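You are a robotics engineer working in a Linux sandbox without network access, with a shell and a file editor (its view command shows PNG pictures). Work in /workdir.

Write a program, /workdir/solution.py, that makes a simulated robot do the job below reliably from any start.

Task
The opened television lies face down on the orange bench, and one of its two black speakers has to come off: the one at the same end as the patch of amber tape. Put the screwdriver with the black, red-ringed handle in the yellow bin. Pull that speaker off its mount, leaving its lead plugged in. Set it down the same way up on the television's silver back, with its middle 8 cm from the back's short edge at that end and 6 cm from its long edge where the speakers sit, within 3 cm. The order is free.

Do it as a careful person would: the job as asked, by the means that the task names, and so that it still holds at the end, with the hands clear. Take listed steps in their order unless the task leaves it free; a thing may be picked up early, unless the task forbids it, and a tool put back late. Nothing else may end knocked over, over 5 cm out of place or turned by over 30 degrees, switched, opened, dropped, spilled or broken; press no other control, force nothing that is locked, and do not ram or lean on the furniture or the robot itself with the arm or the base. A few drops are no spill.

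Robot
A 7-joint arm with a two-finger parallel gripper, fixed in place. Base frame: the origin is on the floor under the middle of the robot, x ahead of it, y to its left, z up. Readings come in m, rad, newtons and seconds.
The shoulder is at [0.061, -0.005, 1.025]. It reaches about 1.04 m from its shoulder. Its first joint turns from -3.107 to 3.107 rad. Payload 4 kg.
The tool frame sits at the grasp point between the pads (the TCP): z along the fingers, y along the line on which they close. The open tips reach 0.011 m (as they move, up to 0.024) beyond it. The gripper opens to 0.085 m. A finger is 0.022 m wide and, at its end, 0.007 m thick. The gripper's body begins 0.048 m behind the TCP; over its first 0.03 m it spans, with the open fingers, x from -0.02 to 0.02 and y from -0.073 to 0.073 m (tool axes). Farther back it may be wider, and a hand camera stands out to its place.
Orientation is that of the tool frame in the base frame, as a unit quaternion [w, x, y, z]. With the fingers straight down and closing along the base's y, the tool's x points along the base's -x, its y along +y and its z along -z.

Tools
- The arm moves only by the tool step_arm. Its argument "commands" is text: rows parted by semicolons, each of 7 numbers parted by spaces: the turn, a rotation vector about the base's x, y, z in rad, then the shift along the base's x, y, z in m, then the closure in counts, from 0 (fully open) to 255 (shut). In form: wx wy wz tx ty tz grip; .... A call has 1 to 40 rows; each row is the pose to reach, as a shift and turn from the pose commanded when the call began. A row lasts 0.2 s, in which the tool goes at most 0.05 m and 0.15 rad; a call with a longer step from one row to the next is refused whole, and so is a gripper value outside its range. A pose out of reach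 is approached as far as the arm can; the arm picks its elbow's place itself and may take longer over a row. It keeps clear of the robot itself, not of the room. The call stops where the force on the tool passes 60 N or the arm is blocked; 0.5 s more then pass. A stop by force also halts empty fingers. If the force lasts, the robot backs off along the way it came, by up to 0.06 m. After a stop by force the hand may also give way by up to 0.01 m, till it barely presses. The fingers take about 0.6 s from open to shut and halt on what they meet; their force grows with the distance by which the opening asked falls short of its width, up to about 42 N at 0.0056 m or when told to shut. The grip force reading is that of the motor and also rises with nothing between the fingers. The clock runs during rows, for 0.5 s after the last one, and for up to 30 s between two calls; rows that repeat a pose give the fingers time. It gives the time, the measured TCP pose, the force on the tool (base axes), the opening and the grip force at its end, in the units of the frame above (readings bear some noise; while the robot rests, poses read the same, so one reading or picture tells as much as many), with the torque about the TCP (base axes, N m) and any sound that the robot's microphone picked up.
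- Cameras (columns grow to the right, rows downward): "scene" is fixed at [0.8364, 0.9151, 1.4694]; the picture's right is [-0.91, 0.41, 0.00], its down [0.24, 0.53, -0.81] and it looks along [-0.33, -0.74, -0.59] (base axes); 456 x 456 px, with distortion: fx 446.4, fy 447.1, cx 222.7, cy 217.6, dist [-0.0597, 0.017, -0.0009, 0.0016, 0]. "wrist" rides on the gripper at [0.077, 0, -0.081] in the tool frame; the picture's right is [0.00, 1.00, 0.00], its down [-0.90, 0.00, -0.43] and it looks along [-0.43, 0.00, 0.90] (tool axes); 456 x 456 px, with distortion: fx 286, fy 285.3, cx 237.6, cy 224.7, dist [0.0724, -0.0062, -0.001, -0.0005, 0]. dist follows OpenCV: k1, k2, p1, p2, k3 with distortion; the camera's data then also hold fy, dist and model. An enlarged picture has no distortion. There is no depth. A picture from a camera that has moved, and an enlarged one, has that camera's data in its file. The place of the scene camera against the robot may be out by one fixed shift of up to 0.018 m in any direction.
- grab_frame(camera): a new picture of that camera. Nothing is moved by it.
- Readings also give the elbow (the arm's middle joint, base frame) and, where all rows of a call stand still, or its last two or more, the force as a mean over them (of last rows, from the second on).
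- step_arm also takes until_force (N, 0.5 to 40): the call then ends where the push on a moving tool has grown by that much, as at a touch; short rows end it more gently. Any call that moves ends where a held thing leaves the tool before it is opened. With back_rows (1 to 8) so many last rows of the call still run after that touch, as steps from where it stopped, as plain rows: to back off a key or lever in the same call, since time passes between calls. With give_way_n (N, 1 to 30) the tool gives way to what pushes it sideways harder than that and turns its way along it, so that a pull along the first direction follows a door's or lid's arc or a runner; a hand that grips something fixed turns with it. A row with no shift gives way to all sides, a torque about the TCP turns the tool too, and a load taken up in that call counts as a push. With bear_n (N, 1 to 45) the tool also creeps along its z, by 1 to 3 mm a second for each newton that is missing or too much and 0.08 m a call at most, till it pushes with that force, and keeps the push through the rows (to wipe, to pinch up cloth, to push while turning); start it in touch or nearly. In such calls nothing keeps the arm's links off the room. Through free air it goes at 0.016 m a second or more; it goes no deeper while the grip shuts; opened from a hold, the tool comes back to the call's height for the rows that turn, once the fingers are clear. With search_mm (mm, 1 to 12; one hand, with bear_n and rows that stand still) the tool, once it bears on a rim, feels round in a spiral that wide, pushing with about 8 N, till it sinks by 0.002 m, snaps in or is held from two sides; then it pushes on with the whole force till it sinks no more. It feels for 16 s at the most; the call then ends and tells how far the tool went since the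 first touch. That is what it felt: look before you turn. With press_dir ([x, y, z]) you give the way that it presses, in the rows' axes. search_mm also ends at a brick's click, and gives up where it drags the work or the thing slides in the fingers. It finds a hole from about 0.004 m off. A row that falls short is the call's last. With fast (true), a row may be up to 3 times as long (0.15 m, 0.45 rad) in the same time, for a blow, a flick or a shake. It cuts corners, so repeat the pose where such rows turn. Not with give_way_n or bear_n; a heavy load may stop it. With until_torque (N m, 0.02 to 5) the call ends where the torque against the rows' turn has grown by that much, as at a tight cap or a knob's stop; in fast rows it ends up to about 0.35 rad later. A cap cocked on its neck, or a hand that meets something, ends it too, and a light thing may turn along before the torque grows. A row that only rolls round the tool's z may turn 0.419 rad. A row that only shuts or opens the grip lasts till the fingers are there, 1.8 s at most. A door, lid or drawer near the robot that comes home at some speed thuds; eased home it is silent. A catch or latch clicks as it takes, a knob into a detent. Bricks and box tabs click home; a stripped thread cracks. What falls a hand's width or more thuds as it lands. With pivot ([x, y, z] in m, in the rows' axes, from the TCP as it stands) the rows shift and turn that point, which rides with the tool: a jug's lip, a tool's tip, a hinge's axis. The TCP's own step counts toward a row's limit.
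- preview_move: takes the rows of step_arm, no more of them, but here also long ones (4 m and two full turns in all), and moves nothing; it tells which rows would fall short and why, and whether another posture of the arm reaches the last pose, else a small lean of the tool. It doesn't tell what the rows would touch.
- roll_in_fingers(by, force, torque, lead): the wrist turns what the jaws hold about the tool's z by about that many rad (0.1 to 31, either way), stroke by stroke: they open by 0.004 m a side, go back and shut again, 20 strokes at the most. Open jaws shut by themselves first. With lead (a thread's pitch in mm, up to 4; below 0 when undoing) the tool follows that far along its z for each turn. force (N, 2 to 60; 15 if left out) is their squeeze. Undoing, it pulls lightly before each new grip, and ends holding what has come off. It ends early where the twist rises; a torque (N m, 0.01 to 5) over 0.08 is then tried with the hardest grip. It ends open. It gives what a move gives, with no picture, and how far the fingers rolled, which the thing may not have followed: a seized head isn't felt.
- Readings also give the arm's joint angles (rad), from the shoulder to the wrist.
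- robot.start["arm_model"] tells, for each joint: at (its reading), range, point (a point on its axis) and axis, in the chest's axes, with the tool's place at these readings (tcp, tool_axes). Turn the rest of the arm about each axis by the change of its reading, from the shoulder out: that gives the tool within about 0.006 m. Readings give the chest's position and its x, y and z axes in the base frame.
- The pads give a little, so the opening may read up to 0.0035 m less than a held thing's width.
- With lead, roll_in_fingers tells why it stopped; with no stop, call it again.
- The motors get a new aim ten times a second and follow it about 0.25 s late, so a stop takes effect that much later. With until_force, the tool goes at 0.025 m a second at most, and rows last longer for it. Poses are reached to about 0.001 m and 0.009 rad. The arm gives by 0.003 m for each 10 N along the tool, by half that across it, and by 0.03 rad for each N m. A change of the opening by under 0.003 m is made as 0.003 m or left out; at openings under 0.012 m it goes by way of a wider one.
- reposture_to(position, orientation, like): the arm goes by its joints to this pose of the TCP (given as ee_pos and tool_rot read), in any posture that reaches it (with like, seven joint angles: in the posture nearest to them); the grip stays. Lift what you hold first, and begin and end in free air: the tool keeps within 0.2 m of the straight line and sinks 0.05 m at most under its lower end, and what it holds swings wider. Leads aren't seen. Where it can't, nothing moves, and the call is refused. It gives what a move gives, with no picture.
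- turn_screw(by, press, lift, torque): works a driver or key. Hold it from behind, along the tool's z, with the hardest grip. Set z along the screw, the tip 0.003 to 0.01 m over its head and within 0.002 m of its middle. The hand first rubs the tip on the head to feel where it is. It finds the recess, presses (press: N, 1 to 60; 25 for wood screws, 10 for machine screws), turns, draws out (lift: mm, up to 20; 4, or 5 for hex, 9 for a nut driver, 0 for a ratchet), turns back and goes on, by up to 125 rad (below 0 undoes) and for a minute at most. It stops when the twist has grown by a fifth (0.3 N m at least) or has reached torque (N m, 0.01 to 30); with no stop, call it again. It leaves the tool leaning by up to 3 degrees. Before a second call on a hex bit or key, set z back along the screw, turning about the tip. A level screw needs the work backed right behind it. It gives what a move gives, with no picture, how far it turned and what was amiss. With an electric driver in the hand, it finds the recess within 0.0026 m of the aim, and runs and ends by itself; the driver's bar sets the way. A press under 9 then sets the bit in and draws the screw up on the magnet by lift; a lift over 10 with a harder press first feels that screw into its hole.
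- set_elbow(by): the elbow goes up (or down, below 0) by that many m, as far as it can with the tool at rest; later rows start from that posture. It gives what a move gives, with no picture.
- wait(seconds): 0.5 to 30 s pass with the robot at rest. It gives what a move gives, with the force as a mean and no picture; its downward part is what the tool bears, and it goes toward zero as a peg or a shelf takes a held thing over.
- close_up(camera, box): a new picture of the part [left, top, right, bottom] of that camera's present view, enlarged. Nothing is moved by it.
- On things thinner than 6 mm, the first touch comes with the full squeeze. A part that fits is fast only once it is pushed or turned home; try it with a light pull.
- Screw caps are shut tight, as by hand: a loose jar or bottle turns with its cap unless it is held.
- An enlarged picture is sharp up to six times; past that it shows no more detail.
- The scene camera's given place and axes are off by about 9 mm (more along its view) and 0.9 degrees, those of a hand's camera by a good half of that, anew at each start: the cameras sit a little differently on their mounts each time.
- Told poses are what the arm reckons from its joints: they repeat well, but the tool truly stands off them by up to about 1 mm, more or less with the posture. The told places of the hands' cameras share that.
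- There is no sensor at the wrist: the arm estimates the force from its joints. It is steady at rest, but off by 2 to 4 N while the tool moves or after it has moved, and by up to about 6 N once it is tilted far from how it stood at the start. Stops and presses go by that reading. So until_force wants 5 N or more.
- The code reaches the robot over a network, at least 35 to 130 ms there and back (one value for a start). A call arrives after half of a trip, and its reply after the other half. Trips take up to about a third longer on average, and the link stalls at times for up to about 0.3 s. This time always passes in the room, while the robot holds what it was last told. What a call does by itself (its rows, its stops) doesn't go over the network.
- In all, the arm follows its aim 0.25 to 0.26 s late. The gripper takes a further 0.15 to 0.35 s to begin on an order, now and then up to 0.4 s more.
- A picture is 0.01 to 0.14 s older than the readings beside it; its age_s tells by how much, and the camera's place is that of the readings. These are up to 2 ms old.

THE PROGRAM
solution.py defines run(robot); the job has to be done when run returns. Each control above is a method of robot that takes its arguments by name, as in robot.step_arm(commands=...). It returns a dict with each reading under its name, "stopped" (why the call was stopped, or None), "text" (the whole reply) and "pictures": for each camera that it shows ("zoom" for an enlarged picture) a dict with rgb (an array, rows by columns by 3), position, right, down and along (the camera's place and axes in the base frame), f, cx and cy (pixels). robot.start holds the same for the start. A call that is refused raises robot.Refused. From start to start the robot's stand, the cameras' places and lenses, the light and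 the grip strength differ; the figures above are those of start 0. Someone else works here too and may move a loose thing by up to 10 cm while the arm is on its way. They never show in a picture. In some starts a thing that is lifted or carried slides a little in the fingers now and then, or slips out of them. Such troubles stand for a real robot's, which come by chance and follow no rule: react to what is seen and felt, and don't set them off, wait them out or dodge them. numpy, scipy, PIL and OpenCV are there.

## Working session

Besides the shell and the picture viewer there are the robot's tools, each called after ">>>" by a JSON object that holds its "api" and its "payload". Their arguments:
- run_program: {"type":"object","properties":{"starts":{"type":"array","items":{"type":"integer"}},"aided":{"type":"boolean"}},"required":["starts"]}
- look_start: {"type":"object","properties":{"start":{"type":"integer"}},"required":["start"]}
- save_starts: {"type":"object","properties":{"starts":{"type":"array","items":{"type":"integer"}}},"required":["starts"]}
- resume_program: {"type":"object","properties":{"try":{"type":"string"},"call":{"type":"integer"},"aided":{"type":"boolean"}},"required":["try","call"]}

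Start 0 reads:
time: 0.0
ee_pos: [0.451, -0.0902, 1.0904]
tool_rot: [0.0, 0.0, 1.0, 0.0]
force: [0.0, 0.0, 0.0]
ft_torque: [0.0, 0.0, 0.0]
finger_gap: 0.0851
finger_force: 0.1
joint angles: [0.223, 0.225, 0.586, 1.489, -0.124, 1.464, -2.777]
elbow: [0.157, 0.0149, 1.4341]
chest position: [0.0, 0.0001, 1.0248]
chest axes: [[1.0, -0.0002, 0.0], [0.0002, 1.0, 0.0], [0.0, 0.0, 1.0]]
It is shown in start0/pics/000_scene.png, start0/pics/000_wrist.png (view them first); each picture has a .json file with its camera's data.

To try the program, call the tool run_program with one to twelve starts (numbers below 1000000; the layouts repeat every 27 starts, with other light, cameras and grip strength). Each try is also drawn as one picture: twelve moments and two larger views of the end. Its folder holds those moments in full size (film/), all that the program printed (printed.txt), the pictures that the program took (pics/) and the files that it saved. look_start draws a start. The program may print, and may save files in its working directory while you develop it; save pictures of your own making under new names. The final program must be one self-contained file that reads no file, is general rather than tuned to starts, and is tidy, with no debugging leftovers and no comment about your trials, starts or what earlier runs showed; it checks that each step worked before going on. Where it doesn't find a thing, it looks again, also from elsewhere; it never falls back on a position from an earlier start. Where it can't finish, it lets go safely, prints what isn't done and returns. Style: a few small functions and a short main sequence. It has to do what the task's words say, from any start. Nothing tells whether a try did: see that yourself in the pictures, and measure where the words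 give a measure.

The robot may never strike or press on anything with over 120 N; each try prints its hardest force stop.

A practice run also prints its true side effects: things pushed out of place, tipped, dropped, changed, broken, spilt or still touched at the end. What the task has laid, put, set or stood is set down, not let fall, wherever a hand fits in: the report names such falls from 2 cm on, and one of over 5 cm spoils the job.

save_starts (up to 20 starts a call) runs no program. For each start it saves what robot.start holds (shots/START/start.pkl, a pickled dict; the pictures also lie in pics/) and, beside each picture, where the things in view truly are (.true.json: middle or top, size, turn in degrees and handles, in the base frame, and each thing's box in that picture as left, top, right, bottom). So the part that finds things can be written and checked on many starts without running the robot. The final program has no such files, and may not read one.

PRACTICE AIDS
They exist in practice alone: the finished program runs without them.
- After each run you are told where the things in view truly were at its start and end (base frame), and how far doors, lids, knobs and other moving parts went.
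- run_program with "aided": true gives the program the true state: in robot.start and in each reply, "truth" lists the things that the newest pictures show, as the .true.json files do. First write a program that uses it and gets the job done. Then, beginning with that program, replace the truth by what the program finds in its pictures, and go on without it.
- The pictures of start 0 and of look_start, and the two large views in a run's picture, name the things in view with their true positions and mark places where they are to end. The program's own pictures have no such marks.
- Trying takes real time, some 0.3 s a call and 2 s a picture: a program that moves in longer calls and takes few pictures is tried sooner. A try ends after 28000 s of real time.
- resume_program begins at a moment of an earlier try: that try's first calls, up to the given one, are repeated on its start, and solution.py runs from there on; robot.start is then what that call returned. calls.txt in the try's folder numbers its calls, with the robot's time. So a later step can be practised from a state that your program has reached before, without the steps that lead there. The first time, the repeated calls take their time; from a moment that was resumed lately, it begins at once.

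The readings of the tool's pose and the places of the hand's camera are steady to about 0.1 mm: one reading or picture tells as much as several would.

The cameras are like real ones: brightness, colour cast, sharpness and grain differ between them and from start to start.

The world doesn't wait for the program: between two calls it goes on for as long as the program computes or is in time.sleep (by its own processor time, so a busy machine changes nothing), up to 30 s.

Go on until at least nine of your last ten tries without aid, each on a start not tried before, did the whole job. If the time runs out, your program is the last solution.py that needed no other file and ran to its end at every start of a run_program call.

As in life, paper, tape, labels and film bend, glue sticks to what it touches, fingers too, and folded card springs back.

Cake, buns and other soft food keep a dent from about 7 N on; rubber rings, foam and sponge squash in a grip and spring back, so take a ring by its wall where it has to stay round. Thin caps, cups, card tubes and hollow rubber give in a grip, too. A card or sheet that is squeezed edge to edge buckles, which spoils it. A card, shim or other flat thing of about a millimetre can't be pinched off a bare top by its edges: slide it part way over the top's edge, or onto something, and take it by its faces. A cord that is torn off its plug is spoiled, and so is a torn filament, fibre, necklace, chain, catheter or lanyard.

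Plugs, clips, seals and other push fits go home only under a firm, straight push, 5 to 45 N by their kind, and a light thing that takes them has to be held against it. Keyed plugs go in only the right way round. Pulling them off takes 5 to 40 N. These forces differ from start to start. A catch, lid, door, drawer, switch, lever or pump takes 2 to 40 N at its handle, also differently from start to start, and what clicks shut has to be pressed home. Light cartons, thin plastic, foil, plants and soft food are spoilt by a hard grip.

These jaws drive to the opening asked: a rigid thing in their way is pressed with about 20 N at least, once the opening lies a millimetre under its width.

```bash
cd /workdir; ls -laR . | head -50; cat start0/pics/*.json; nproc; free -g; python3 -c "import cv2, numpy, scipy; print(cv2.__version__, numpy.__version__, scipy.__version__)"; python3 --version; pip list 2>/dev/null
```

```text
.:
total 16
drwxr-xr-x  4 agent agent 4096 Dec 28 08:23 .
drwxr-xr-x 22 root  root  4096 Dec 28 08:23 ..
drwxr-xr-x  2 agent agent 4096 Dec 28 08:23 pics
drwxr-xr-x  3 agent agent 4096 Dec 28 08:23 start0

./pics:
total 8
drwxr-xr-x 2 agent agent 4096 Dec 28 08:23 .
drwxr-xr-x 4 agent agent 4096 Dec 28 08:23 ..

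./start0:
total 12
drwxr-xr-x 3 agent agent 4096 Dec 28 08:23 .
drwxr-xr-x 4 agent agent 4096 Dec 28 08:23 ..
drwxr-xr-x 2 agent agent 4096 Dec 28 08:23 pics

./start0/pics:
total 688
drwxr-xr-x 2 agent agent   4096 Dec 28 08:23 .
drwxr-xr-x 3 agent agent   4096 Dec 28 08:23 ..
-rw-r--r-- 1 agent agent    276 Jan  1  1970 000_scene.json
-rw-r--r-- 1 agent agent 366278 Jan  1  1970 000_scene.png
-rw-r--r-- 1 agent agent    272 Jan  1  1970 000_wrist.json
-rw-r--r-- 1 agent agent 315938 Jan  1  1970 000_wrist.png
{"position": [0.8364, 0.9151, 1.4694], "right": [-0.9137, 0.4063, 0.0], "down": [0.2378, 0.5347, -0.8109], "along": [-0.3295, -0.7409, -0.5852], "f": 446.4, "cx": 222.7, "cy": 217.6, "fy": 447.1, "dist": [-0.0597, 0.017, -0.0009, 0.0016, 0], "model": "radial", "age_s": 0.042}{"position": [0.3745, -0.091, 1.1717], "right": [0.0007, 1.0, 0.0008], "down": [0.9029, -0.001, 0.4299], "along": [0.4299, 0.0004, -0.9029], "f": 286.0, "cx": 237.6, "cy": 224.7, "fy": 285.3, "dist": [0.0724, -0.0062, -0.001, -0.0005, 0], "model": "radial", "age_s": 0.03}2
               total        used        free      shared  buff/cache   available
Mem:               3           0           3           0           0           3
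Swap:              0           0           0
4.12.0 2.3.5 1.16.1
Python 3.13.15
```

View /workdir/start0/pics/000_scene.png

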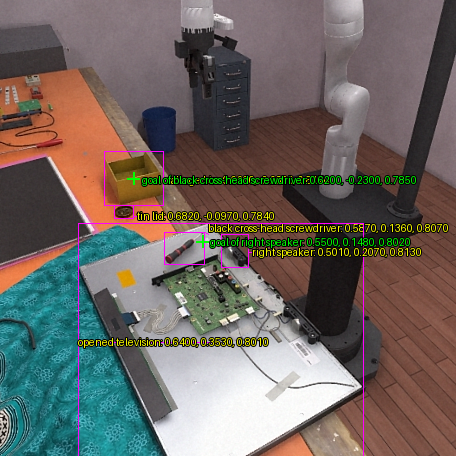

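View /workdir/start0/pics/000_wrist.png

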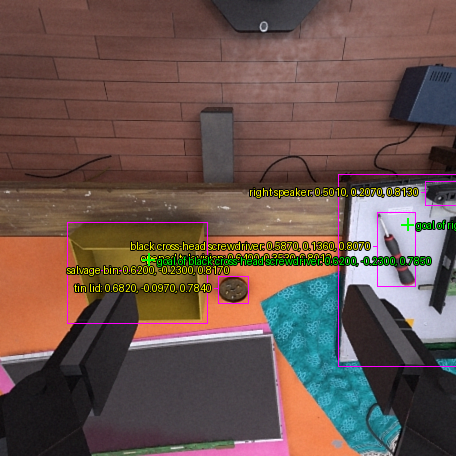

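>>> {"api": "save_starts", "payload": {"starts": [0,1,2,3,4,5,6,7,8,9,10,11,12,13,14,15,16,17,18,19]}}

```text
shots/0: start.pkl, pics/000_scene.true.json, pics/000_wrist.true.json
shots/1: start.pkl, pics/000_scene.true.json, pics/000_wrist.true.json
shots/2: start.pkl, pics/000_scene.true.json, pics/000_wrist.true.json
shots/3: start.pkl, pics/000_scene.true.json, pics/000_wrist.true.json
shots/4: start.pkl, pics/000_scene.true.json, pics/000_wrist.true.json
shots/5: start.pkl, pics/000_scene.true.json, pics/000_wrist.true.json
shots/6: start.pkl, pics/000_scene.true.json, pics/000_wrist.true.json
shots/7: start.pkl, pics/000_scene.true.json, pics/000_wrist.true.json
shots/8: start.pkl, pics/000_scene.true.json, pics/000_wrist.true.json
shots/9: start.pkl, pics/000_scene.true.json, pics/000_wrist.true.json
shots/10: start.pkl, pics/000_scene.true.json, pics/000_wrist.true.json
shots/11: start.pkl, pics/000_scene.true.json, pics/000_wrist.true.json
shots/12: start.pkl, pics/000_scene.true.json, pics/000_wrist.true.json
shots/13: start.pkl, pics/000_scene.true.json, pics/000_wrist.true.json
shots/14: start.pkl, pics/000_scene.true.json, pics/000_wrist.true.json
shots/15: start.pkl, pics/000_scene.true.json, pics/000_wrist.true.json
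shots/16: start.pkl, pics/000_scene.true.json, pics/000_wrist.true.json
shots/17: start.pkl, pics/000_scene.true.json, pics/000_wrist.true.json
shots/18: start.pkl, pics/000_scene.true.json, pics/000_wrist.true.json
shots/19: start.pkl, pics/000_scene.true.json, pics/000_wrist.true.json
```

>>> {"api": "save_starts", "payload": {"starts": [20,21,22,23,24,25,26,27,28,29,30,31,32,33,34,35,36,37,38,39]}}

```text
shots/20: start.pkl, pics/000_scene.true.json, pics/000_wrist.true.json
shots/21: start.pkl, pics/000_scene.true.json, pics/000_wrist.true.json
shots/22: start.pkl, pics/000_scene.true.json, pics/000_wrist.true.json
shots/23: start.pkl, pics/000_scene.true.json, pics/000_wrist.true.json
shots/24: start.pkl, pics/000_scene.true.json, pics/000_wrist.true.json
shots/25: start.pkl, pics/000_scene.true.json, pics/000_wrist.true.json
shots/26: start.pkl, pics/000_scene.true.json, pics/000_wrist.true.json
shots/27: start.pkl, pics/000_scene.true.json, pics/000_wrist.true.json
shots/28: start.pkl, pics/000_scene.true.json, pics/000_wrist.true.json
shots/29: start.pkl, pics/000_scene.true.json, pics/000_wrist.true.json
shots/30: start.pkl, pics/000_scene.true.json, pics/000_wrist.true.json
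shots/31: start.pkl, pics/000_scene.true.json, pics/000_wrist.true.json
shots/32: start.pkl, pics/000_scene.true.json, pics/000_wrist.true.json
shots/33: start.pkl, pics/000_scene.true.json, pics/000_wrist.true.json
shots/34: start.pkl, pics/000_scene.true.json, pics/000_wrist.true.json
shots/35: start.pkl, pics/000_scene.true.json, pics/000_wrist.true.json
shots/36: start.pkl, pics/000_scene.true.json, pics/000_wrist.true.json
shots/37: start.pkl, pics/000_scene.true.json, pics/000_wrist.true.json
shots/38: start.pkl, pics/000_scene.true.json, pics/000_wrist.true.json
shots/39: start.pkl, pics/000_scene.true.json, pics/000_wrist.true.json
```

```bash
cd /workdir; ls -R shots/0; cat shots/0/pics/*.true.json; echo; python3 -c "
import pickle
s=pickle.load(open('shots/0/start.pkl','rb'))
for k,v in s.items():
    if k=='pictures':
        for c,p in v.items():
            print(c,{a:(b if a!='rgb' else b.shape) for a,b in p.items()})
    else: print(k,repr(v))
"
```

```text
shots/0:
pics
start.pkl

shots/0/pics:
000_scene.json
000_scene.png
000_scene.true.json
000_wrist.json
000_wrist.png
000_wrist.true.json
{"time_s": 0.0, "things": [{"name": "black cross-head screwdriver", "centre": [0.587, 0.136, 0.807], "size": [0.129, 0.019, 0.019], "yaw": -150.0, "tilt": 2, "foot_top_z": [0.795, 0.818], "box": [164, 232, 204, 264]}, {"name": "salvage bin", "centre": [0.62, -0.23, 0.817], "size": [0.124, 0.176, 0.075], "yaw": 0.0, "tilt": 0, "foot_top_z": [0.78, 0.855], "box": [104, 151, 163, 205]}, {"name": "opened television", "centre": [0.64, 0.353, 0.801], "size": [0.545, 0.336, 0.034], "yaw": -85.0, "tilt": 0, "foot_top_z": [0.783, 0.819], "box": [78, 223, 363, 460]}, {"name": "right speaker", "centre": [0.501, 0.207, 0.813], "size": [0.094, 0.022, 0.025], "yaw": -85.0, "tilt":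 0, "foot_top_z": [0.801, 0.826], "box": [221, 234, 248, 267]}, {"name": "tin lid", "centre": [0.682, -0.097, 0.784], "size": [0.05, 0.05, 0.009], "yaw": -90.0, "tilt": 0, "foot_top_z": [0.78, 0.789], "box": [114, 205, 133, 218]}]}{"time_s": 0.0, "things": [{"name": "black cross-head screwdriver", "centre": [0.587, 0.136, 0.807], "size": [0.129, 0.019, 0.019], "yaw": -150.0, "tilt": 2, "foot_top_z": [0.795, 0.818], "box": [377, 212, 415, 286]}, {"name": "salvage bin", "centre": [0.62, -0.23, 0.817], "size": [0.124, 0.176, 0.075], "yaw": 0.0, "tilt": 0, "foot_top_z": [0.78, 0.855], "box": [67, 222, 207, 323]}, {"name": "opened television", "centre": [0.64, 0.353, 0.801], "size": [0.545, 0.336, 0.034], "yaw": -85.0, "tilt": 0, "foot_top_z": [0.783, 0.819], "box": [338, 174, 479, 366]}, {"name": "right speaker", "centre": [0.501, 0.207, 0.813], "size": [0.094, 0.022, 0.025], "yaw": -85.0, "tilt": 0, "foot_top_z": [0.801, 0.826], "box": [425, 181, 476, 205]}, {"name": "tin lid", "centre": [0.682, -0.097, 0.784], "size": [0.05, 0.05, 0.009], "yaw": -90.0, "tilt": 0, "foot_top_z": [0.78, 0.789], "box": [218, 276, 248, 303]}]}
stopped None
text 'time: 0.0\nee_pos: [0.451, -0.0902, 1.0904]\ntool_rot: [0.0, 0.0, 1.0, 0.0]\nforce: [0.0, 0.0, 0.0]\nft_torque: [0.0, 0.0, 0.0]\nfinger_gap: 0.0851\nfinger_force: 0.1\njoint angles: [0.223, 0.225, 0.586, 1.489, -0.124, 1.464, -2.777]\nelbow: [0.157, 0.0149, 1.4341]\nchest position: [0.0, 0.0001, 1.0248]\nchest axes: [[1.0, -0.0002, 0.0], [0.0002, 1.0, 0.0], [0.0, 0.0, 1.0]]'
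time 0.0
ee_pos [0.451, -0.0902, 1.0904]
tool_rot [0.0, 0.0, 1.0, 0.0]
force [0.0, 0.0, 0.0]
ft_torque [0.0, 0.0, 0.0]
finger_gap 0.0851
finger_force 0.1
joint angles [0.223, 0.225, 0.586, 1.489, -0.124, 1.464, -2.777]
elbow [0.157, 0.0149, 1.4341]
chest position [0.0, 0.0001, 1.0248]
chest axes [[1.0, -0.0002, 0.0], [0.0002, 1.0, 0.0], [0.0, 0.0, 1.0]]
scene {'position': array([0.8364, 0.9151, 1.4694]), 'right': array([-0.9137,  0.4063,  0.    ]), 'down': array([ 0.2378,  0.5347, -0.8109]), 'along': array([-0.3295, -0.7409, -0.5852]), 'f': 446.4, 'cx': 222.7, 'cy': 217.6, 'fy': 447.1, 'dist': array([-0.0597,  0.017 , -0.0009,  0.0016,  0.    ]), 'model': 'radial', 'age_s': 0.042, 'rgb': (456, 456, 3)}
wrist {'position': array([ 0.3745, -0.091 ,  1.1717]), 'right': array([7.e-04, 1.e+00, 8.e-04]), 'down': array([ 0.9029, -0.001 ,  0.4299]), 'along': array([ 4.299e-01,  4.000e-04, -9.029e-01]), 'f': 286.0, 'cx': 237.6, 'cy': 224.7, 'fy': 285.3, 'dist': array([ 0.0724, -0.0062, -0.001 , -0.0005,  0.    ]), 'model': 'radial', 'age_s': 0.03, 'rgb': (456, 456, 3)}
arm_model {'at': [0.22358, 0.22567, 0.58661, 1.48964, -0.12479, 1.46346, -2.77734], 'range': [[-3.05433, 3.05433], [-2.19911, 2.19911], [-3.05433, 3.05433], [0.03491, 2.53073], [-3.05433, 3.05433], [-2.04204, 2.04204], [-3.05433, 3.05433]], 'point': [[0.06, 0.0, -0.1284], [0.0612, -0.0052, 0.0], [0.1085, -0.001, 0.205], [0.1566, 0.0154, 0.4093], [0.3524, -0.0526, 0.3863], [0.4508, -0.09, 0.375], [0.451, -0.0899, 0.2075]], 'axis': [[0.0, 0.0, 1.0], [-0.2217, 0.9751, 0.0], [-0.2182, -0.0496, -0.9747], [0.3414, 0.9317, -0.1238], [-0.9289, 0.3545, 0.1067], [0.3566, 0.9343, -0.0001], [-0.0004, 0.0002, 1.0]], 'slides': [False, False, False, False, False, False, False], 'tcp': [0.451, -0.0899, 0.0655], 'tool_axes': [[-1.0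, 0.0003, -0.0004], [0.0003, 1.0, -0.0002], [0.0004, -0.0002, -1.0]]}
```

```bash
cd /workdir; mkdir -p dev; cat > dev/mont.py <<'E'
import sys,cv2,numpy as np
def mont(files,out,cols=4,scale=1.0):
    ims=[]
    for f in files:
        im=cv2.imread(f) if isinstance(f,str) else f
        if scale!=1: im=cv2.resize(im,None,fx=scale,fy=scale,interpolation=cv2.INTER_CUBIC if scale>1 else cv2.INTER_AREA)
        ims.append(im)
    h=max(i.shape[0] for i in ims);w=max(i.shape[1] for i in ims)
    rows=(len(ims)+cols-1)//cols
    M=np.zeros((rows*h,cols*w,3),np.uint8)
    for k,im in enumerate(ims):
        M[k//cols*h:k//cols*h+im.shape[0],k%cols*w:k%cols*w+im.shape[1]]=im
    cv2.imwrite(out,M)
if __name__=='__main__':
    mont(sys.argv[4:],sys.argv[1],int(sys.argv[2]),float(sys.argv[3]))
E
python3 dev/mont.py dev/m0.png 4 1 $(for i in 0 1 2 3 4 5 6 7 8 9 10 11; do echo shots/$i/pics/000_scene.png; done)
python3 dev/mont.py dev/m1.png 4 1 $(for i in 0 1 2 3 4 5 6 7 8 9 10 11; do echo shots/$i/pics/000_wrist.png; done)
```

```text
(no output)
```

View /workdir/dev/m0.png

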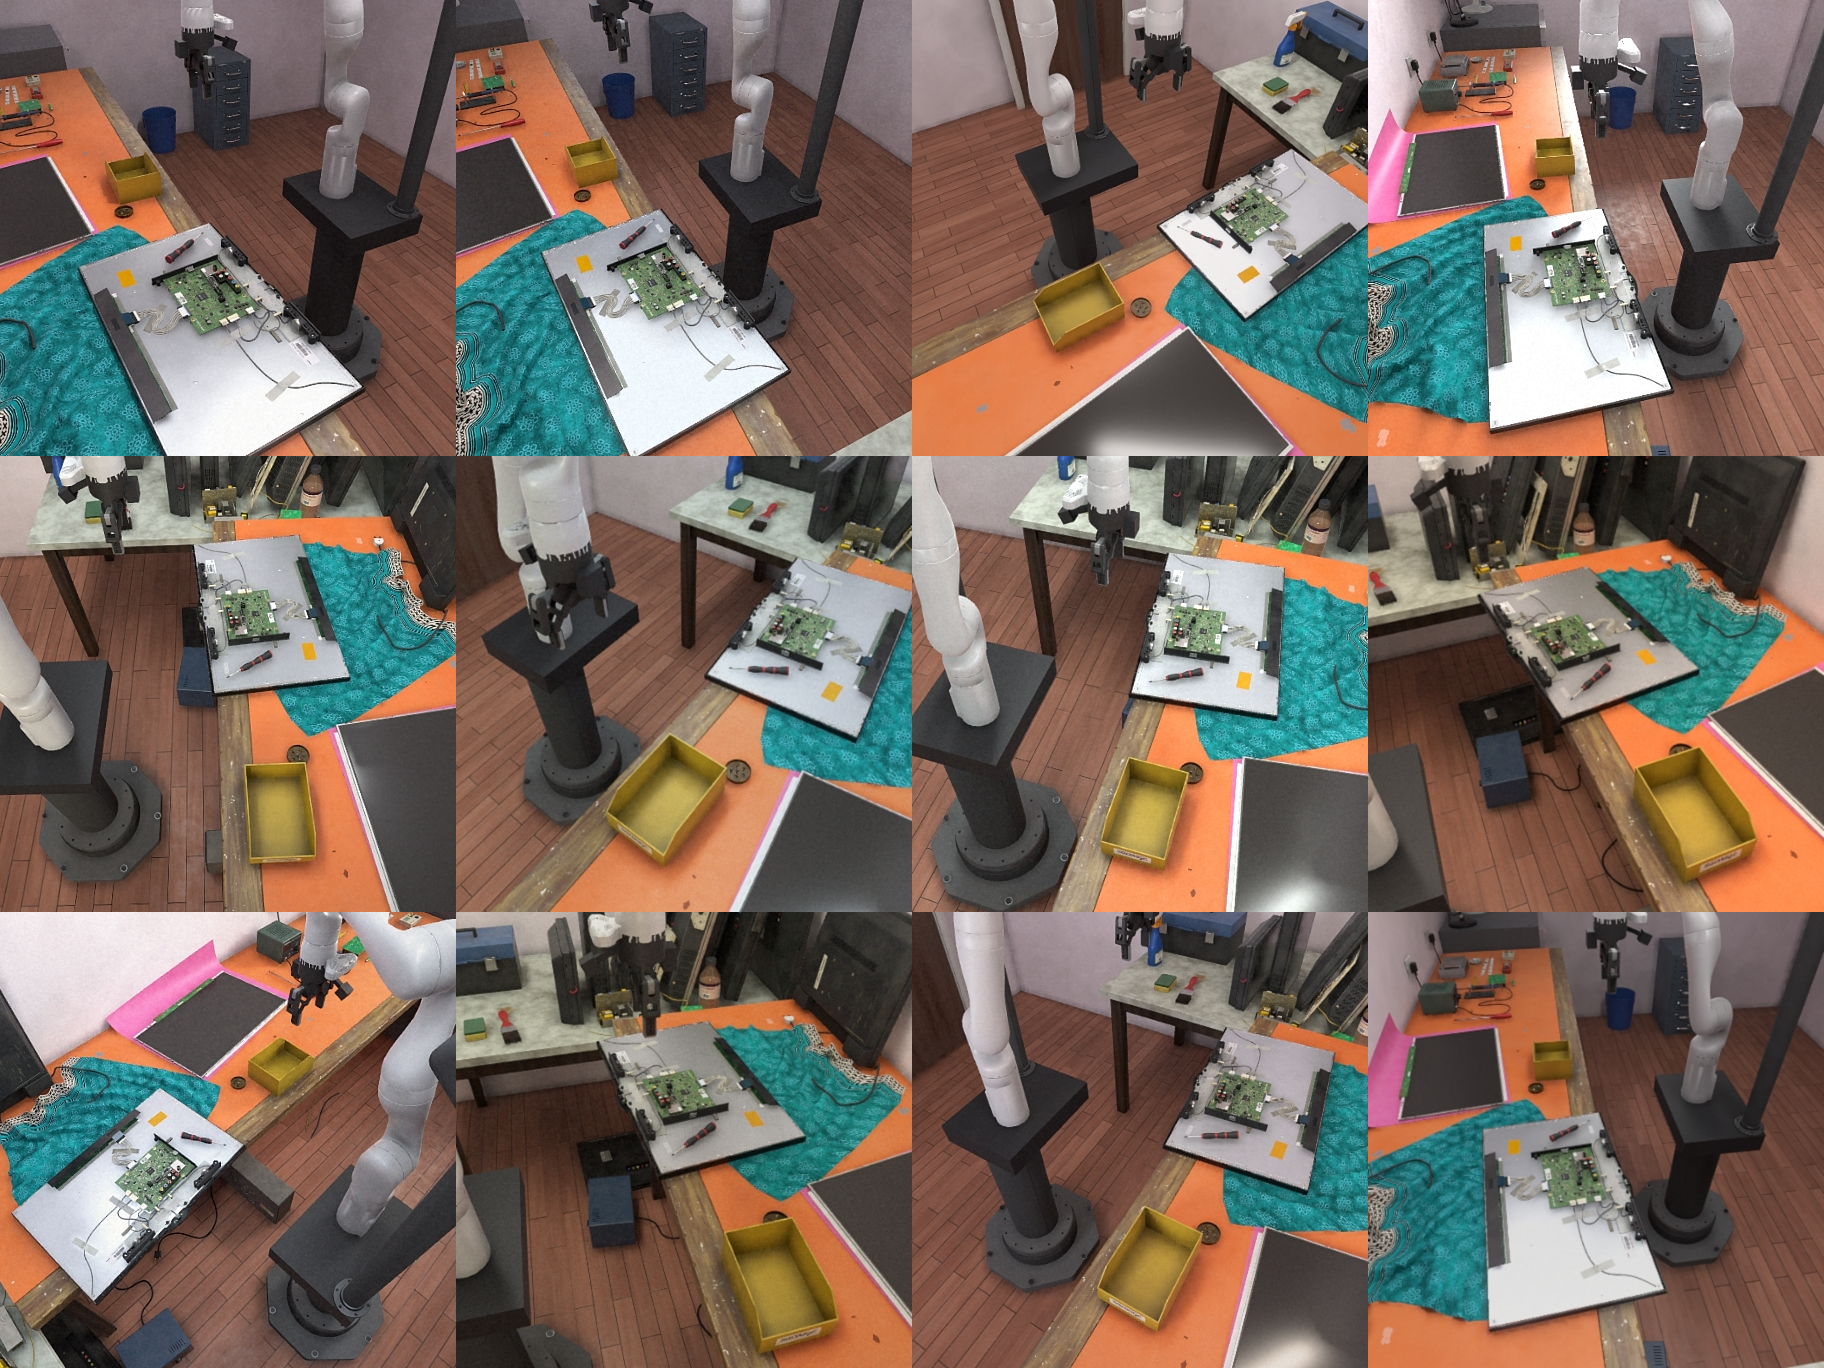

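View /workdir/dev/m1.png

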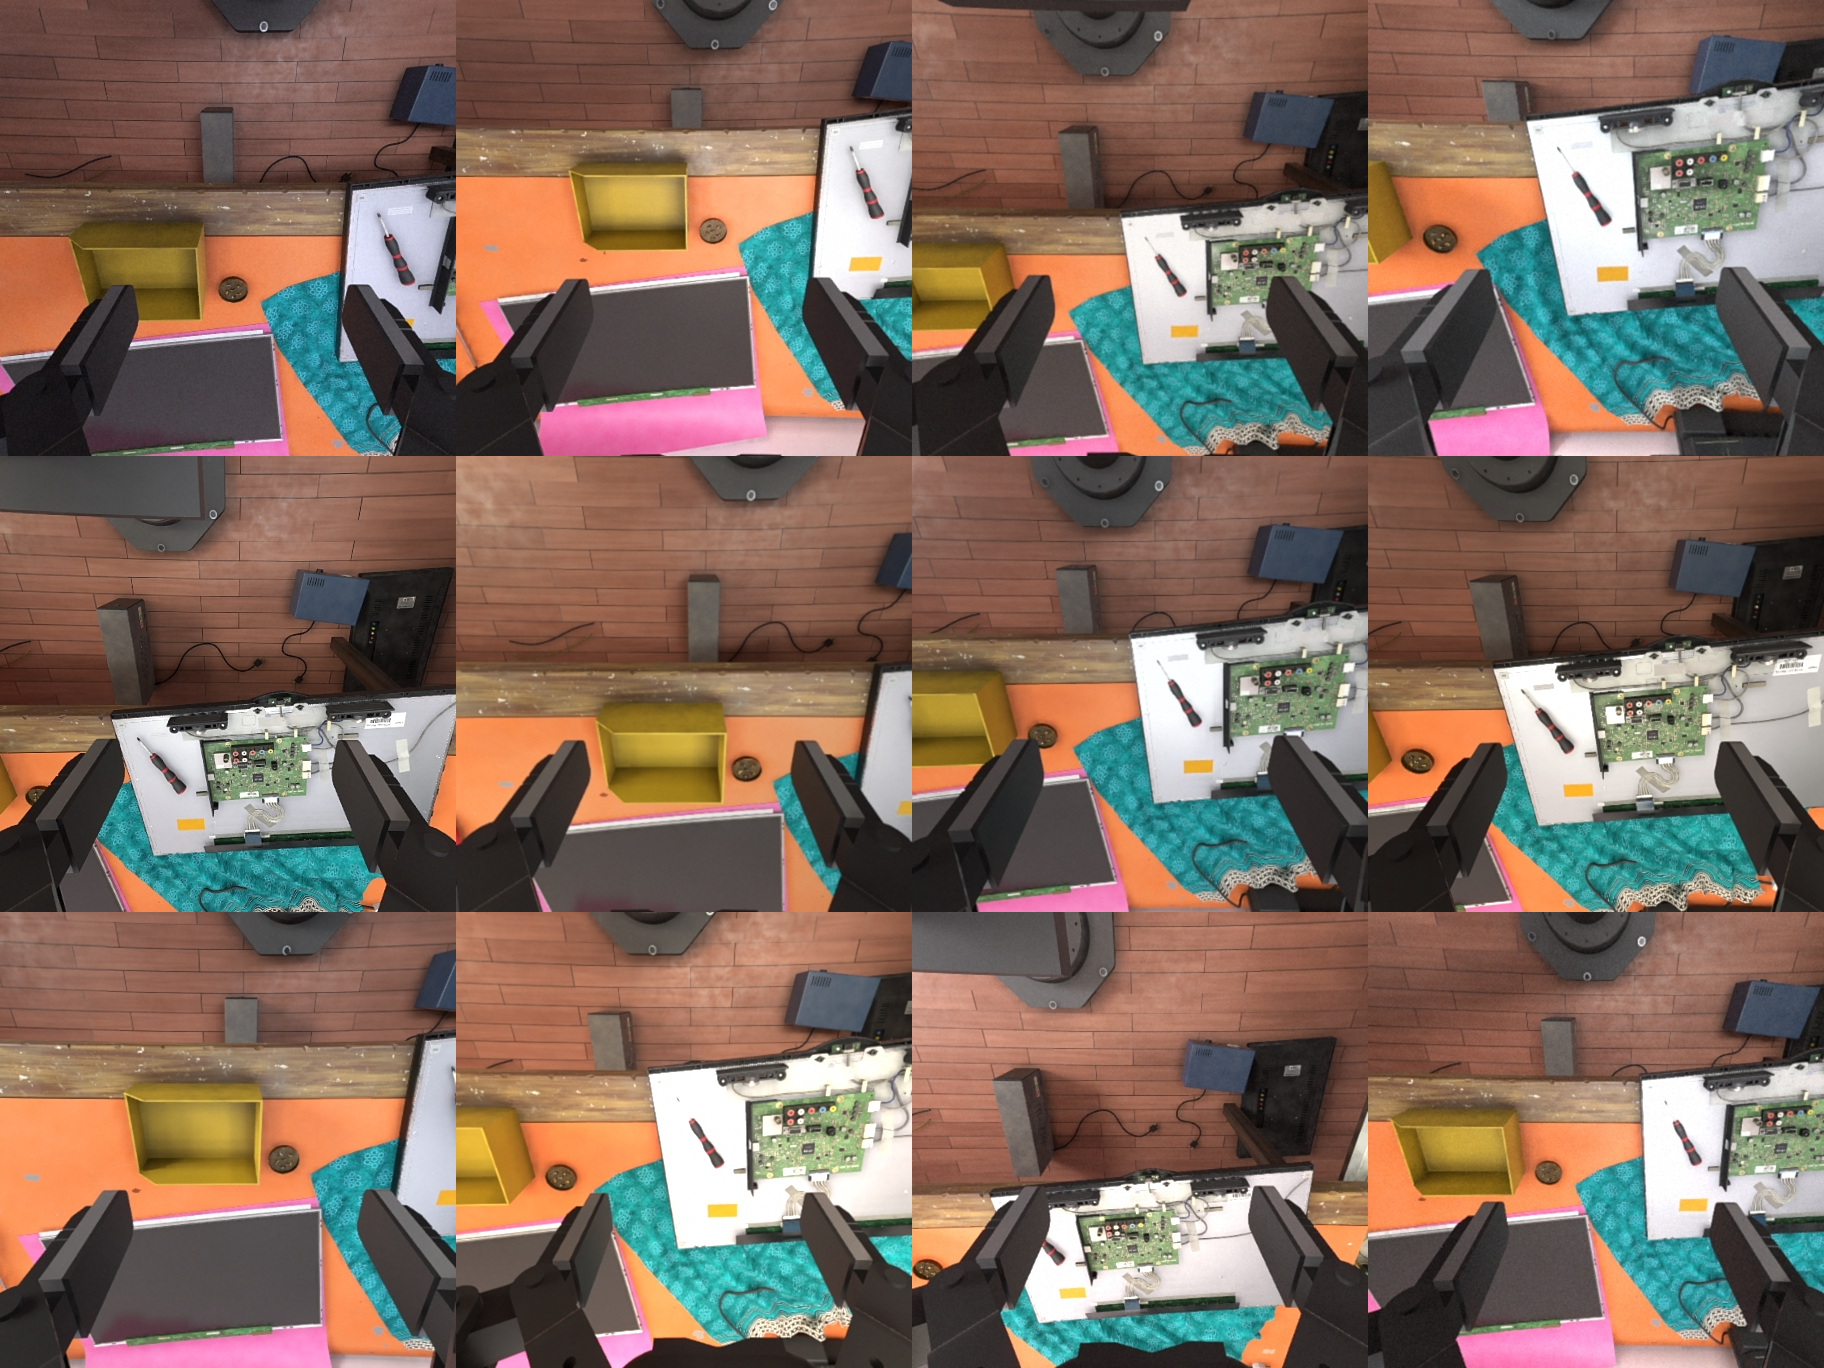

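```bash
cd /workdir; python3 -c "
import pickle,json
for i in range(40):
    s=pickle.load(open(f'shots/{i}/start.pkl','rb'))
    T={}
    for c in ('scene','wrist'):
        for t in json.load(open(f'shots/{i}/pics/000_{c}.true.json'))['things']: T[t['name']]=t
    print(i,s['ee_pos'],s['tool_rot'] if s['tool_rot']!=[0,0,1,0] else '',round(s['chest position'][2],3),'|',' | '.join(f\"{n.split()[-1][:3]} {t['centre']} {t['yaw']}\" for n,t in sorted(T.items()) if n!='tin lid'))
print(set((n,tuple(t['size'])) for n,t in T.items()))
"
```

```text
0 [0.451, -0.0902, 1.0904]  1.025 | scr [0.587, 0.136, 0.807] -150.0 | tel [0.64, 0.353, 0.801] -85.0 | spe [0.501, 0.207, 0.813] -85.0 | bin [0.62, -0.23, 0.817] 0.0
1 [0.4249, -0.0792, 1.1702]  1.025 | scr [0.487, 0.186, 0.807] -150.0 | tel [0.54, 0.403, 0.801] -85.0 | spe [0.401, 0.257, 0.813] -85.0 | bin [0.52, -0.18, 0.817] 0.0Traceback (most recent call last):
  File "<string>", line 8, in <module>
    print(i,s['ee_pos'],s['tool_rot'] if s['tool_rot']!=[0,0,1,0] else '',round(s['chest position'][2],3),'|',' | '.join(f"{n.split()[-1][:3]} {t['centre']} {t['yaw']}" for n,t in sorted(T.items()) if n!='tin lid'))
                                                                                                              ~~~~~~~~~~^^^^^^^^^^^^^^^^^^^^^^^^^^^^^^^^^^^^^^^^^^^^^^^^^^^^^^^^^^^^^^^^^^^^^^^^^^^^^^^^^^^^^^^^^^^^^^
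  File "<string>", line 8, in <genexpr>
    print(i,s['ee_pos'],s['tool_rot'] if s['tool_rot']!=[0,0,1,0] else '',round(s['chest position'][2],3),'|',' | '.join(f"{n.split()[-1][:3]} {t['centre']} {t['yaw']}" for n,t in sorted(T.items()) if n!='tin lid'))
                                                                                                                                                              ~^^^^^^^
KeyError: 'yaw'
```

```bash
cd /workdir; python3 -c "
import pickle,json
S=set()
for i in range(40):
    s=pickle.load(open(f'shots/{i}/start.pkl','rb'))
    T={}
    for c in ('wrist','scene'):
        for t in json.load(open(f'shots/{i}/pics/000_{c}.true.json'))['things']:
            if 'yaw' in t: T[t['name']]=t
            elif i<3: print(t)
    print(i,[round(x,2) for x in s['ee_pos']],s['tool_rot'] if s['tool_rot']!=[0,0,1,0] else '',round(s['chest position'][2],3),'|',' | '.join(f\"{n.split()[-1][:3]} {t['centre']} {t['yaw']}\" for n,t in sorted(T.items()) if n!='tin lid'))
    S|=set((n,tuple(t['size'])) for n,t in T.items())
print(S)
"
```

```text
0 [0.45, -0.09, 1.09]  1.025 | scr [0.587, 0.136, 0.807] -150.0 | tel [0.64, 0.353, 0.801] -85.0 | spe [0.501, 0.207, 0.813] -85.0 | bin [0.62, -0.23, 0.817] 0.0
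1 [0.42, -0.08, 1.17]  1.025 | scr [0.487, 0.186, 0.807] -150.0 | tel [0.54, 0.403, 0.801] -85.0 | spe [0.401, 0.257, 0.813] -85.0 | bin [0.52, -0.18, 0.817] 0.0
{'name': 'tape on the bracket', 'centre': [0.45, 0.392, 0.801], 'corners': [[0.463, 0.353, 0.801], [0.456, 0.433, 0.801], [0.438, 0.431, 0.801], [0.445, 0.351, 0.801]], 'top_z': 0.804, 'own_corners': [[0.438, 0.431, 0.801], [0.445, 0.351, 0.801], [0.463, 0.353, 0.801], [0.456, 0.433, 0.801]], 'lies_open': 1.0, 'box': [357, 211, 412, 225]}
{'name': 'right speaker lead', 'centre': [0.477, 0.382, 0.803], 'corners': [[0.474, 0.237, 0.804], [0.495, 0.483, 0.805], [0.461, 0.487, 0.802], [0.459, 0.234, 0.809]], 'top_z': 0.809, 'box': [282, 220, 449, 250]}
{'name': 'tape on the bracket', 'centre': [0.45, 0.392, 0.801], 'corners': [[0.463, 0.353, 0.801], [0.456, 0.433, 0.801], [0.438, 0.431, 0.801], [0.445, 0.351, 0.801]], 'top_z': 0.804, 'own_corners': [[0.438, 0.431, 0.801], [0.445, 0.351, 0.801], [0.463, 0.353, 0.801], [0.456, 0.433, 0.801]], 'lies_open': 1.0, 'box': [315, 181, 337, 196]}
{'name': 'right speaker lead', 'centre': [0.477, 0.382, 0.803], 'corners': [[0.474, 0.237, 0.804], [0.495, 0.483, 0.805], [0.461, 0.487, 0.802], [0.459, 0.234, 0.809]], 'top_z': 0.809, 'box': [284, 178, 360, 214]}
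2 [0.34, 0.17, 1.14] [0.0, 0.001, 1.0, 0.0] 1.025 | scr [0.537, 0.186, 0.807] -150.0 | boa [0.419, 0.386, 0.795] -85.0 | boa [0.561, 0.353, 0.812] 170.0 | tel [0.59, 0.403, 0.801] -85.0 | spe [0.451, 0.257, 0.813] -85.0 | bin [0.57, -0.18, 0.817] 0.0
3 [0.43, 0.17, 1.12] [0.001, 0.0, 1.0, 0.0] 1.025 | plu [0.505, 0.39, 0.808] 170.0 | scr [0.487, 0.136, 0.807] -150.0 | scr [0.437, 0.337, 0.804] -85.0 | boa [0.369, 0.336, 0.795] -85.0 | plu [0.484, 0.388, 0.808] 169.0 | boa [0.511, 0.303, 0.812] 170.0 | tel [0.54, 0.353, 0.801] -85.0 | spe [0.401, 0.207, 0.813] -85.0 | bin [0.52, -0.23, 0.817] 0.0 | plu [0.447, 0.385, 0.808] 170.0 | bez [0.533, 0.352, 0.789] -85.0
4 [0.27, 0.26, 1.11] [0.001, 0.001, 1.0, 0.001] 1.025 | plu [0.555, 0.39, 0.808] 170.0 | scr [0.537, 0.136, 0.807] -150.0 | boa [0.419, 0.336, 0.795] -85.0 | plu [0.534, 0.388, 0.808] 169.0 | spe [0.427, 0.454, 0.813] -85.0 | boa [0.561, 0.303, 0.812] 170.0 | tel [0.59, 0.353, 0.801] -85.0 | spe [0.451, 0.207, 0.813] -85.0 | bin [0.57, -0.23, 0.817] 0.0 | plu [0.497, 0.385, 0.808] 170.0
5 [0.42, -0.18, 1.07] [0.001, 0.0, 1.0, 0.0] 1.025 | scr [0.587, 0.136, 0.807] -150.0 | tel [0.64, 0.353, 0.801] -85.0 | spe [0.501, 0.207, 0.813] -85.0 | bin [0.62, -0.23, 0.817] 0.0
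6 [0.35, 0.14, 1.13] [0.0, 0.001, 1.0, 0.0] 1.025 | scr [0.487, 0.186, 0.807] -150.0 | boa [0.369, 0.386, 0.795] -85.0 | boa [0.511, 0.353, 0.812] 170.0 | tel [0.54, 0.403, 0.801] -85.0 | spe [0.401, 0.257, 0.813] -85.0 | bin [0.52, -0.18, 0.817] 0.0 | plu [0.447, 0.435, 0.808] 170.0
7 [0.36, 0.28, 1.11] [0.0, 0.0, 1.0, 0.002] 1.025 | plu [0.555, 0.44, 0.808] 170.0 | scr [0.537, 0.186, 0.807] -150.0 | boa [0.419, 0.386, 0.795] -85.0 | plu [0.534, 0.438, 0.808] 169.0 | spe [0.427, 0.504, 0.813] -85.0 | boa [0.561, 0.353, 0.812] 170.0 | tel [0.59, 0.403, 0.801] -85.0 | spe [0.451, 0.257, 0.813] -85.0 | bin [0.57, -0.18, 0.817] 0.0 | plu [0.497, 0.435, 0.808] 170.0 | bez [0.583, 0.402, 0.789] -85.0
8 [0.42, -0.17, 1.11] [0.0, 0.0, 1.0, -0.001] 1.025 | scr [0.487, 0.136, 0.807] -150.0 | tel [0.54, 0.353, 0.801] -85.0 | spe [0.401, 0.207, 0.813] -85.0 | bin [0.52, -0.23, 0.817] 0.0
9 [0.44, 0.13, 1.11]  1.025 | plu [0.555, 0.39, 0.808] 170.0 | scr [0.537, 0.136, 0.807] -150.0 | boa [0.419, 0.336, 0.795] -85.0 | plu [0.534, 0.388, 0.808] 169.0 | boa [0.561, 0.303, 0.812] 170.0 | tel [0.59, 0.353, 0.801] -85.0 | spe [0.451, 0.207, 0.813] -85.0 | bin [0.57, -0.23, 0.817] 0.0 | plu [0.497, 0.385, 0.808] 170.0 | bez [0.583, 0.352, 0.789] -85.0
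10 [0.27, 0.34, 1.12] [0.0, -0.002, 1.0, 0.001] 1.025 | scr [0.587, 0.136, 0.807] -150.0 | boa [0.469, 0.336, 0.795] -85.0 | plu [0.584, 0.388, 0.808] 169.0 | spe [0.477, 0.454, 0.813] -85.0 | tel [0.64, 0.353, 0.801] -85.0 | spe [0.501, 0.207, 0.813] -85.0 | bin [0.62, -0.23, 0.817] 0.0 | plu [0.547, 0.385, 0.808] 170.0
11 [0.37, 0.06, 1.16] [0.0, -0.001, 1.0, 0.001] 1.025 | scr [0.487, 0.186, 0.807] -150.0 | tel [0.54, 0.403, 0.801] -85.0 | spe [0.401, 0.257, 0.813] -85.0 | bin [0.52, -0.18, 0.817] 0.0
12 [0.43, -0.15, 1.13]  1.025 | scr [0.537, 0.186, 0.807] -150.0 | tel [0.59, 0.403, 0.801] -85.0 | spe [0.451, 0.257, 0.813] -85.0 | bin [0.57, -0.18, 0.817] 0.0
13 [0.45, -0.08, 1.14] [0.001, 0.0, 1.0, 0.0] 1.025 | scr [0.487, 0.136, 0.807] -150.0 | tel [0.54, 0.353, 0.801] -85.0 | spe [0.401, 0.207, 0.813] -85.0 | bin [0.52, -0.23, 0.817] 0.0
14 [0.39, -0.24, 1.12] [0.001, 0.0, 1.0, 0.0] 1.025 | scr [0.537, 0.136, 0.807] -150.0 | tel [0.59, 0.353, 0.801] -85.0 | spe [0.451, 0.207, 0.813] -85.0 | bin [0.57, -0.23, 0.817] 0.0
15 [0.45, 0.07, 1.09] [-0.001, 0.0, 1.0, 0.0] 1.025 | scr [0.587, 0.136, 0.807] -150.0 | boa [0.469, 0.336, 0.795] -85.0 | plu [0.584, 0.388, 0.808] 169.0 | boa [0.611, 0.303, 0.812] 170.0 | tel [0.64, 0.353, 0.801] -85.0 | spe [0.501, 0.207, 0.813] -85.0 | bin [0.62, -0.23, 0.817] 0.0 | bez [0.633, 0.352, 0.789] -85.0
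16 [0.49, 0.24, 1.07] [0.0, 0.001, 1.0, 0.0] 1.025 | scr [0.487, 0.186, 0.807] -150.0 | scr [0.556, 0.405, 0.805] -85.0 | boa [0.511, 0.353, 0.812] 170.0 | tel [0.54, 0.403, 0.801] -85.0 | spe [0.401, 0.257, 0.813] -85.0 | bin [0.52, -0.18, 0.817] 0.0
17 [0.36, -0.12, 1.17]  1.025 | scr [0.537, 0.186, 0.807] -150.0 | tel [0.59, 0.403, 0.801] -85.0 | spe [0.451, 0.257, 0.813] -85.0 | bin [0.57, -0.18, 0.817] 0.0
18 [0.38, 0.26, 1.1] [0.001, -0.001, 1.0, 0.001] 1.025 | plu [0.505, 0.39, 0.808] 170.0 | scr [0.487, 0.136, 0.807] -150.0 | boa [0.369, 0.336, 0.795] -85.0 | plu [0.484, 0.388, 0.808] 169.0 | spe [0.377, 0.454, 0.813] -85.0 | boa [0.511, 0.303, 0.812] 170.0 | tel [0.54, 0.353, 0.801] -85.0 | spe [0.401, 0.207, 0.813] -85.0 | bin [0.52, -0.23, 0.817] 0.0 | plu [0.447, 0.385, 0.808] 170.0 | bez [0.533, 0.352, 0.789] -85.0
19 [0.44, -0.12, 1.14] [0.001, -0.001, 1.0, 0.0] 1.025 | scr [0.537, 0.136, 0.807] -150.0 | tel [0.59, 0.353, 0.801] -85.0 | spe [0.451, 0.207, 0.813] -85.0 | bin [0.57, -0.23, 0.817] 0.0
20 [0.36, 0.1, 1.17] [0.0, 0.001, 1.0, 0.0] 1.025 | scr [0.587, 0.136, 0.807] -150.0 | tel [0.64, 0.353, 0.801] -85.0 | spe [0.501, 0.207, 0.813] -85.0 | bin [0.62, -0.23, 0.817] 0.0
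21 [0.22, 0.3, 1.15]  1.025 | scr [0.487, 0.186, 0.807] -150.0 | boa [0.369, 0.386, 0.795] -85.0 | spe [0.377, 0.504, 0.813] -85.0 | boa [0.511, 0.353, 0.812] 170.0 | tel [0.54, 0.403, 0.801] -85.0 | spe [0.401, 0.257, 0.813] -85.0 | bin [0.52, -0.18, 0.817] 0.0 | plu [0.447, 0.435, 0.808] 170.0
22 [0.43, 0.11, 1.15]  1.025 | scr [0.537, 0.186, 0.807] -150.0 | boa [0.419, 0.386, 0.795] -85.0 | boa [0.561, 0.353, 0.812] 170.0 | tel [0.59, 0.403, 0.801] -85.0 | spe [0.451, 0.257, 0.813] -85.0 | bin [0.57, -0.18, 0.817] 0.0
23 [0.22, 0.31, 1.13]  1.025 | plu [0.505, 0.39, 0.808] 170.0 | scr [0.487, 0.136, 0.807] -150.0 | boa [0.369, 0.336, 0.795] -85.0 | plu [0.484, 0.388, 0.808] 169.0 | spe [0.377, 0.454, 0.813] -85.0 | boa [0.511, 0.303, 0.812] 170.0 | tel [0.54, 0.353, 0.801] -85.0 | spe [0.401, 0.207, 0.813] -85.0 | bin [0.52, -0.23, 0.817] 0.0 | plu [0.447, 0.385, 0.808] 170.0
24 [0.39, -0.24, 1.11] [-0.001, 0.002, 1.0, -0.001] 1.025 | scr [0.537, 0.136, 0.807] -150.0 | tel [0.59, 0.353, 0.801] -85.0 | spe [0.451, 0.207, 0.813] -85.0 | bin [0.57, -0.23, 0.817] 0.0
25 [0.47, -0.07, 1.1] [0.001, 0.0, 1.0, -0.001] 1.025 | scr [0.587, 0.136, 0.807] -150.0 | tel [0.64, 0.353, 0.801] -85.0 | spe [0.501, 0.207, 0.813] -85.0 | bin [0.62, -0.23, 0.817] 0.0
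26 [0.22, 0.31, 1.14] [0.0, 0.001, 1.0, 0.0] 1.025 | scr [0.487, 0.186, 0.807] -150.0 | boa [0.369, 0.386, 0.795] -85.0 | plu [0.484, 0.438, 0.808] 169.0 | spe [0.377, 0.504, 0.813] -85.0 | boa [0.511, 0.353, 0.812] 170.0 | tel [0.54, 0.403, 0.801] -85.0 | spe [0.401, 0.257, 0.813] -85.0 | bin [0.52, -0.18, 0.817] 0.0 | plu [0.447, 0.435, 0.808] 170.0
27 [0.34, 0.17, 1.13]  1.025 | scr [0.587, 0.136, 0.807] -150.0 | boa [0.469, 0.336, 0.795] -85.0 | boa [0.611, 0.303, 0.812] 170.0 | tel [0.64, 0.353, 0.801] -85.0 | spe [0.501, 0.207, 0.813] -85.0 | bin [0.62, -0.23, 0.817] 0.0 | plu [0.547, 0.385, 0.808] 170.0
28 [0.48, 0.18, 1.13] [0.001, -0.001, 1.0, 0.0] 1.025 | scr [0.487, 0.186, 0.807] -150.0 | boa [0.369, 0.386, 0.795] -85.0 | boa [0.511, 0.353, 0.812] 170.0 | tel [0.54, 0.403, 0.801] -85.0 | plu [0.664, 0.35, 0.803] -85.0 | spe [0.401, 0.257, 0.813] -85.0 | bin [0.52, -0.18, 0.817] 0.0
29 [0.43, -0.08, 1.11] [-0.001, 0.0, 1.0, 0.0] 1.025 | scr [0.537, 0.186, 0.807] -150.0 | tel [0.59, 0.403, 0.801] -85.0 | spe [0.451, 0.257, 0.813] -85.0 | bin [0.57, -0.18, 0.817] 0.0
30 [0.37, -0.08, 1.14] [0.001, 0.0, 1.0, 0.0] 1.025 | scr [0.487, 0.136, 0.807] -150.0 | tel [0.54, 0.353, 0.801] -85.0 | spe [0.401, 0.207, 0.813] -85.0 | bin [0.52, -0.23, 0.817] 0.0
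31 [0.38, -0.04, 1.16] [0.001, -0.001, 1.0, 0.0] 1.025 | scr [0.537, 0.136, 0.807] -150.0 | tel [0.59, 0.353, 0.801] -85.0 | spe [0.451, 0.207, 0.813] -85.0 | bin [0.57, -0.23, 0.817] 0.0
32 [0.35, 0.15, 1.16] [0.001, 0.0, 1.0, 0.0] 1.025 | scr [0.587, 0.136, 0.807] -150.0 | boa [0.469, 0.336, 0.795] -85.0 | tel [0.64, 0.353, 0.801] -85.0 | spe [0.501, 0.207, 0.813] -85.0 | bin [0.62, -0.23, 0.817] 0.0
33 [0.23, 0.3, 1.12]  1.025 | plu [0.505, 0.44, 0.808] 170.0 | scr [0.487, 0.186, 0.807] -150.0 | boa [0.369, 0.386, 0.795] -85.0 | plu [0.484, 0.438, 0.808] 169.0 | spe [0.377, 0.504, 0.813] -85.0 | boa [0.511, 0.353, 0.812] 170.0 | tel [0.54, 0.403, 0.801] -85.0 | spe [0.401, 0.257, 0.813] -85.0 | bin [0.52, -0.18, 0.817] 0.0 | plu [0.447, 0.435, 0.808] 170.0
34 [0.46, -0.06, 1.08]  1.025 | scr [0.537, 0.186, 0.807] -150.0 | tel [0.59, 0.403, 0.801] -85.0 | spe [0.451, 0.257, 0.813] -85.0 | bin [0.57, -0.18, 0.817] 0.0
35 [0.38, 0.03, 1.17] [0.001, 0.003, 1.0, -0.002] 1.025 | scr [0.487, 0.136, 0.807] -150.0 | tel [0.54, 0.353, 0.801] -85.0 | spe [0.401, 0.207, 0.813] -85.0 | bin [0.52, -0.23, 0.817] 0.0
36 [0.45, 0.04, 1.14]  1.025 | scr [0.537, 0.136, 0.807] -150.0 | boa [0.561, 0.303, 0.812] 170.0 | tel [0.59, 0.353, 0.801] -85.0 | spe [0.451, 0.207, 0.813] -85.0 | bin [0.57, -0.23, 0.817] 0.0
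37 [0.43, 0.11, 1.14] [0.001, 0.001, 1.0, -0.001] 1.025 | scr [0.587, 0.136, 0.807] -150.0 | boa [0.469, 0.336, 0.795] -85.0 | boa [0.611, 0.303, 0.812] 170.0 | tel [0.64, 0.353, 0.801] -85.0 | spe [0.501, 0.207, 0.813] -85.0 | bin [0.62, -0.23, 0.817] 0.0 | plu [0.547, 0.385, 0.808] 170.0
38 [0.25, 0.28, 1.11] [0.0, 0.0, 1.0, -0.001] 1.025 | plu [0.505, 0.44, 0.808] 170.0 | scr [0.487, 0.186, 0.807] -150.0 | boa [0.369, 0.386, 0.795] -85.0 | plu [0.484, 0.438, 0.808] 169.0 | spe [0.377, 0.504, 0.813] -85.0 | boa [0.511, 0.353, 0.812] 170.0 | tel [0.54, 0.403, 0.801] -85.0 | spe [0.401, 0.257, 0.813] -85.0 | bin [0.52, -0.18, 0.817] 0.0 | plu [0.447, 0.435, 0.808] 170.0 | bez [0.533, 0.402, 0.789] -85.0
39 [0.24, 0.29, 1.13]  1.025 | scr [0.537, 0.186, 0.807] -150.0 | boa [0.419, 0.386, 0.795] -85.0 | spe [0.427, 0.504, 0.813] -85.0 | boa [0.561, 0.353, 0.812] 170.0 | tel [0.59, 0.403, 0.801] -85.0 | spe [0.451, 0.257, 0.813] -85.0 | bin [0.57, -0.18, 0.817] 0.0 | plu [0.497, 0.435, 0.808] 170.0
{('tin lid', (0.05, 0.05, 0.009)), ('black cross-head screwdriver', (0.129, 0.019, 0.019)), ('right speaker', (0.094, 0.022, 0.025)), ('board screw', (0.006, 0.006, 0.008)), ('opened television', (0.545, 0.336, 0.034)), ('speaker lead plug', (0.005, 0.013, 0.011)), ('left speaker', (0.094, 0.022, 0.025)), ('television bezel', (0.55, 0.356, 0.016)), ('ribbon plug', (0.029, 0.021, 0.006)), ('key lead plug', (0.005, 0.02, 0.011)), ('key and sensor board', (0.036, 0.01, 0.01)), ('main board', (0.025, 0.16, 0.174)), ('salvage bin', (0.124, 0.176, 0.075)), ('backlight lead plug', (0.005, 0.012, 0.011))}
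```

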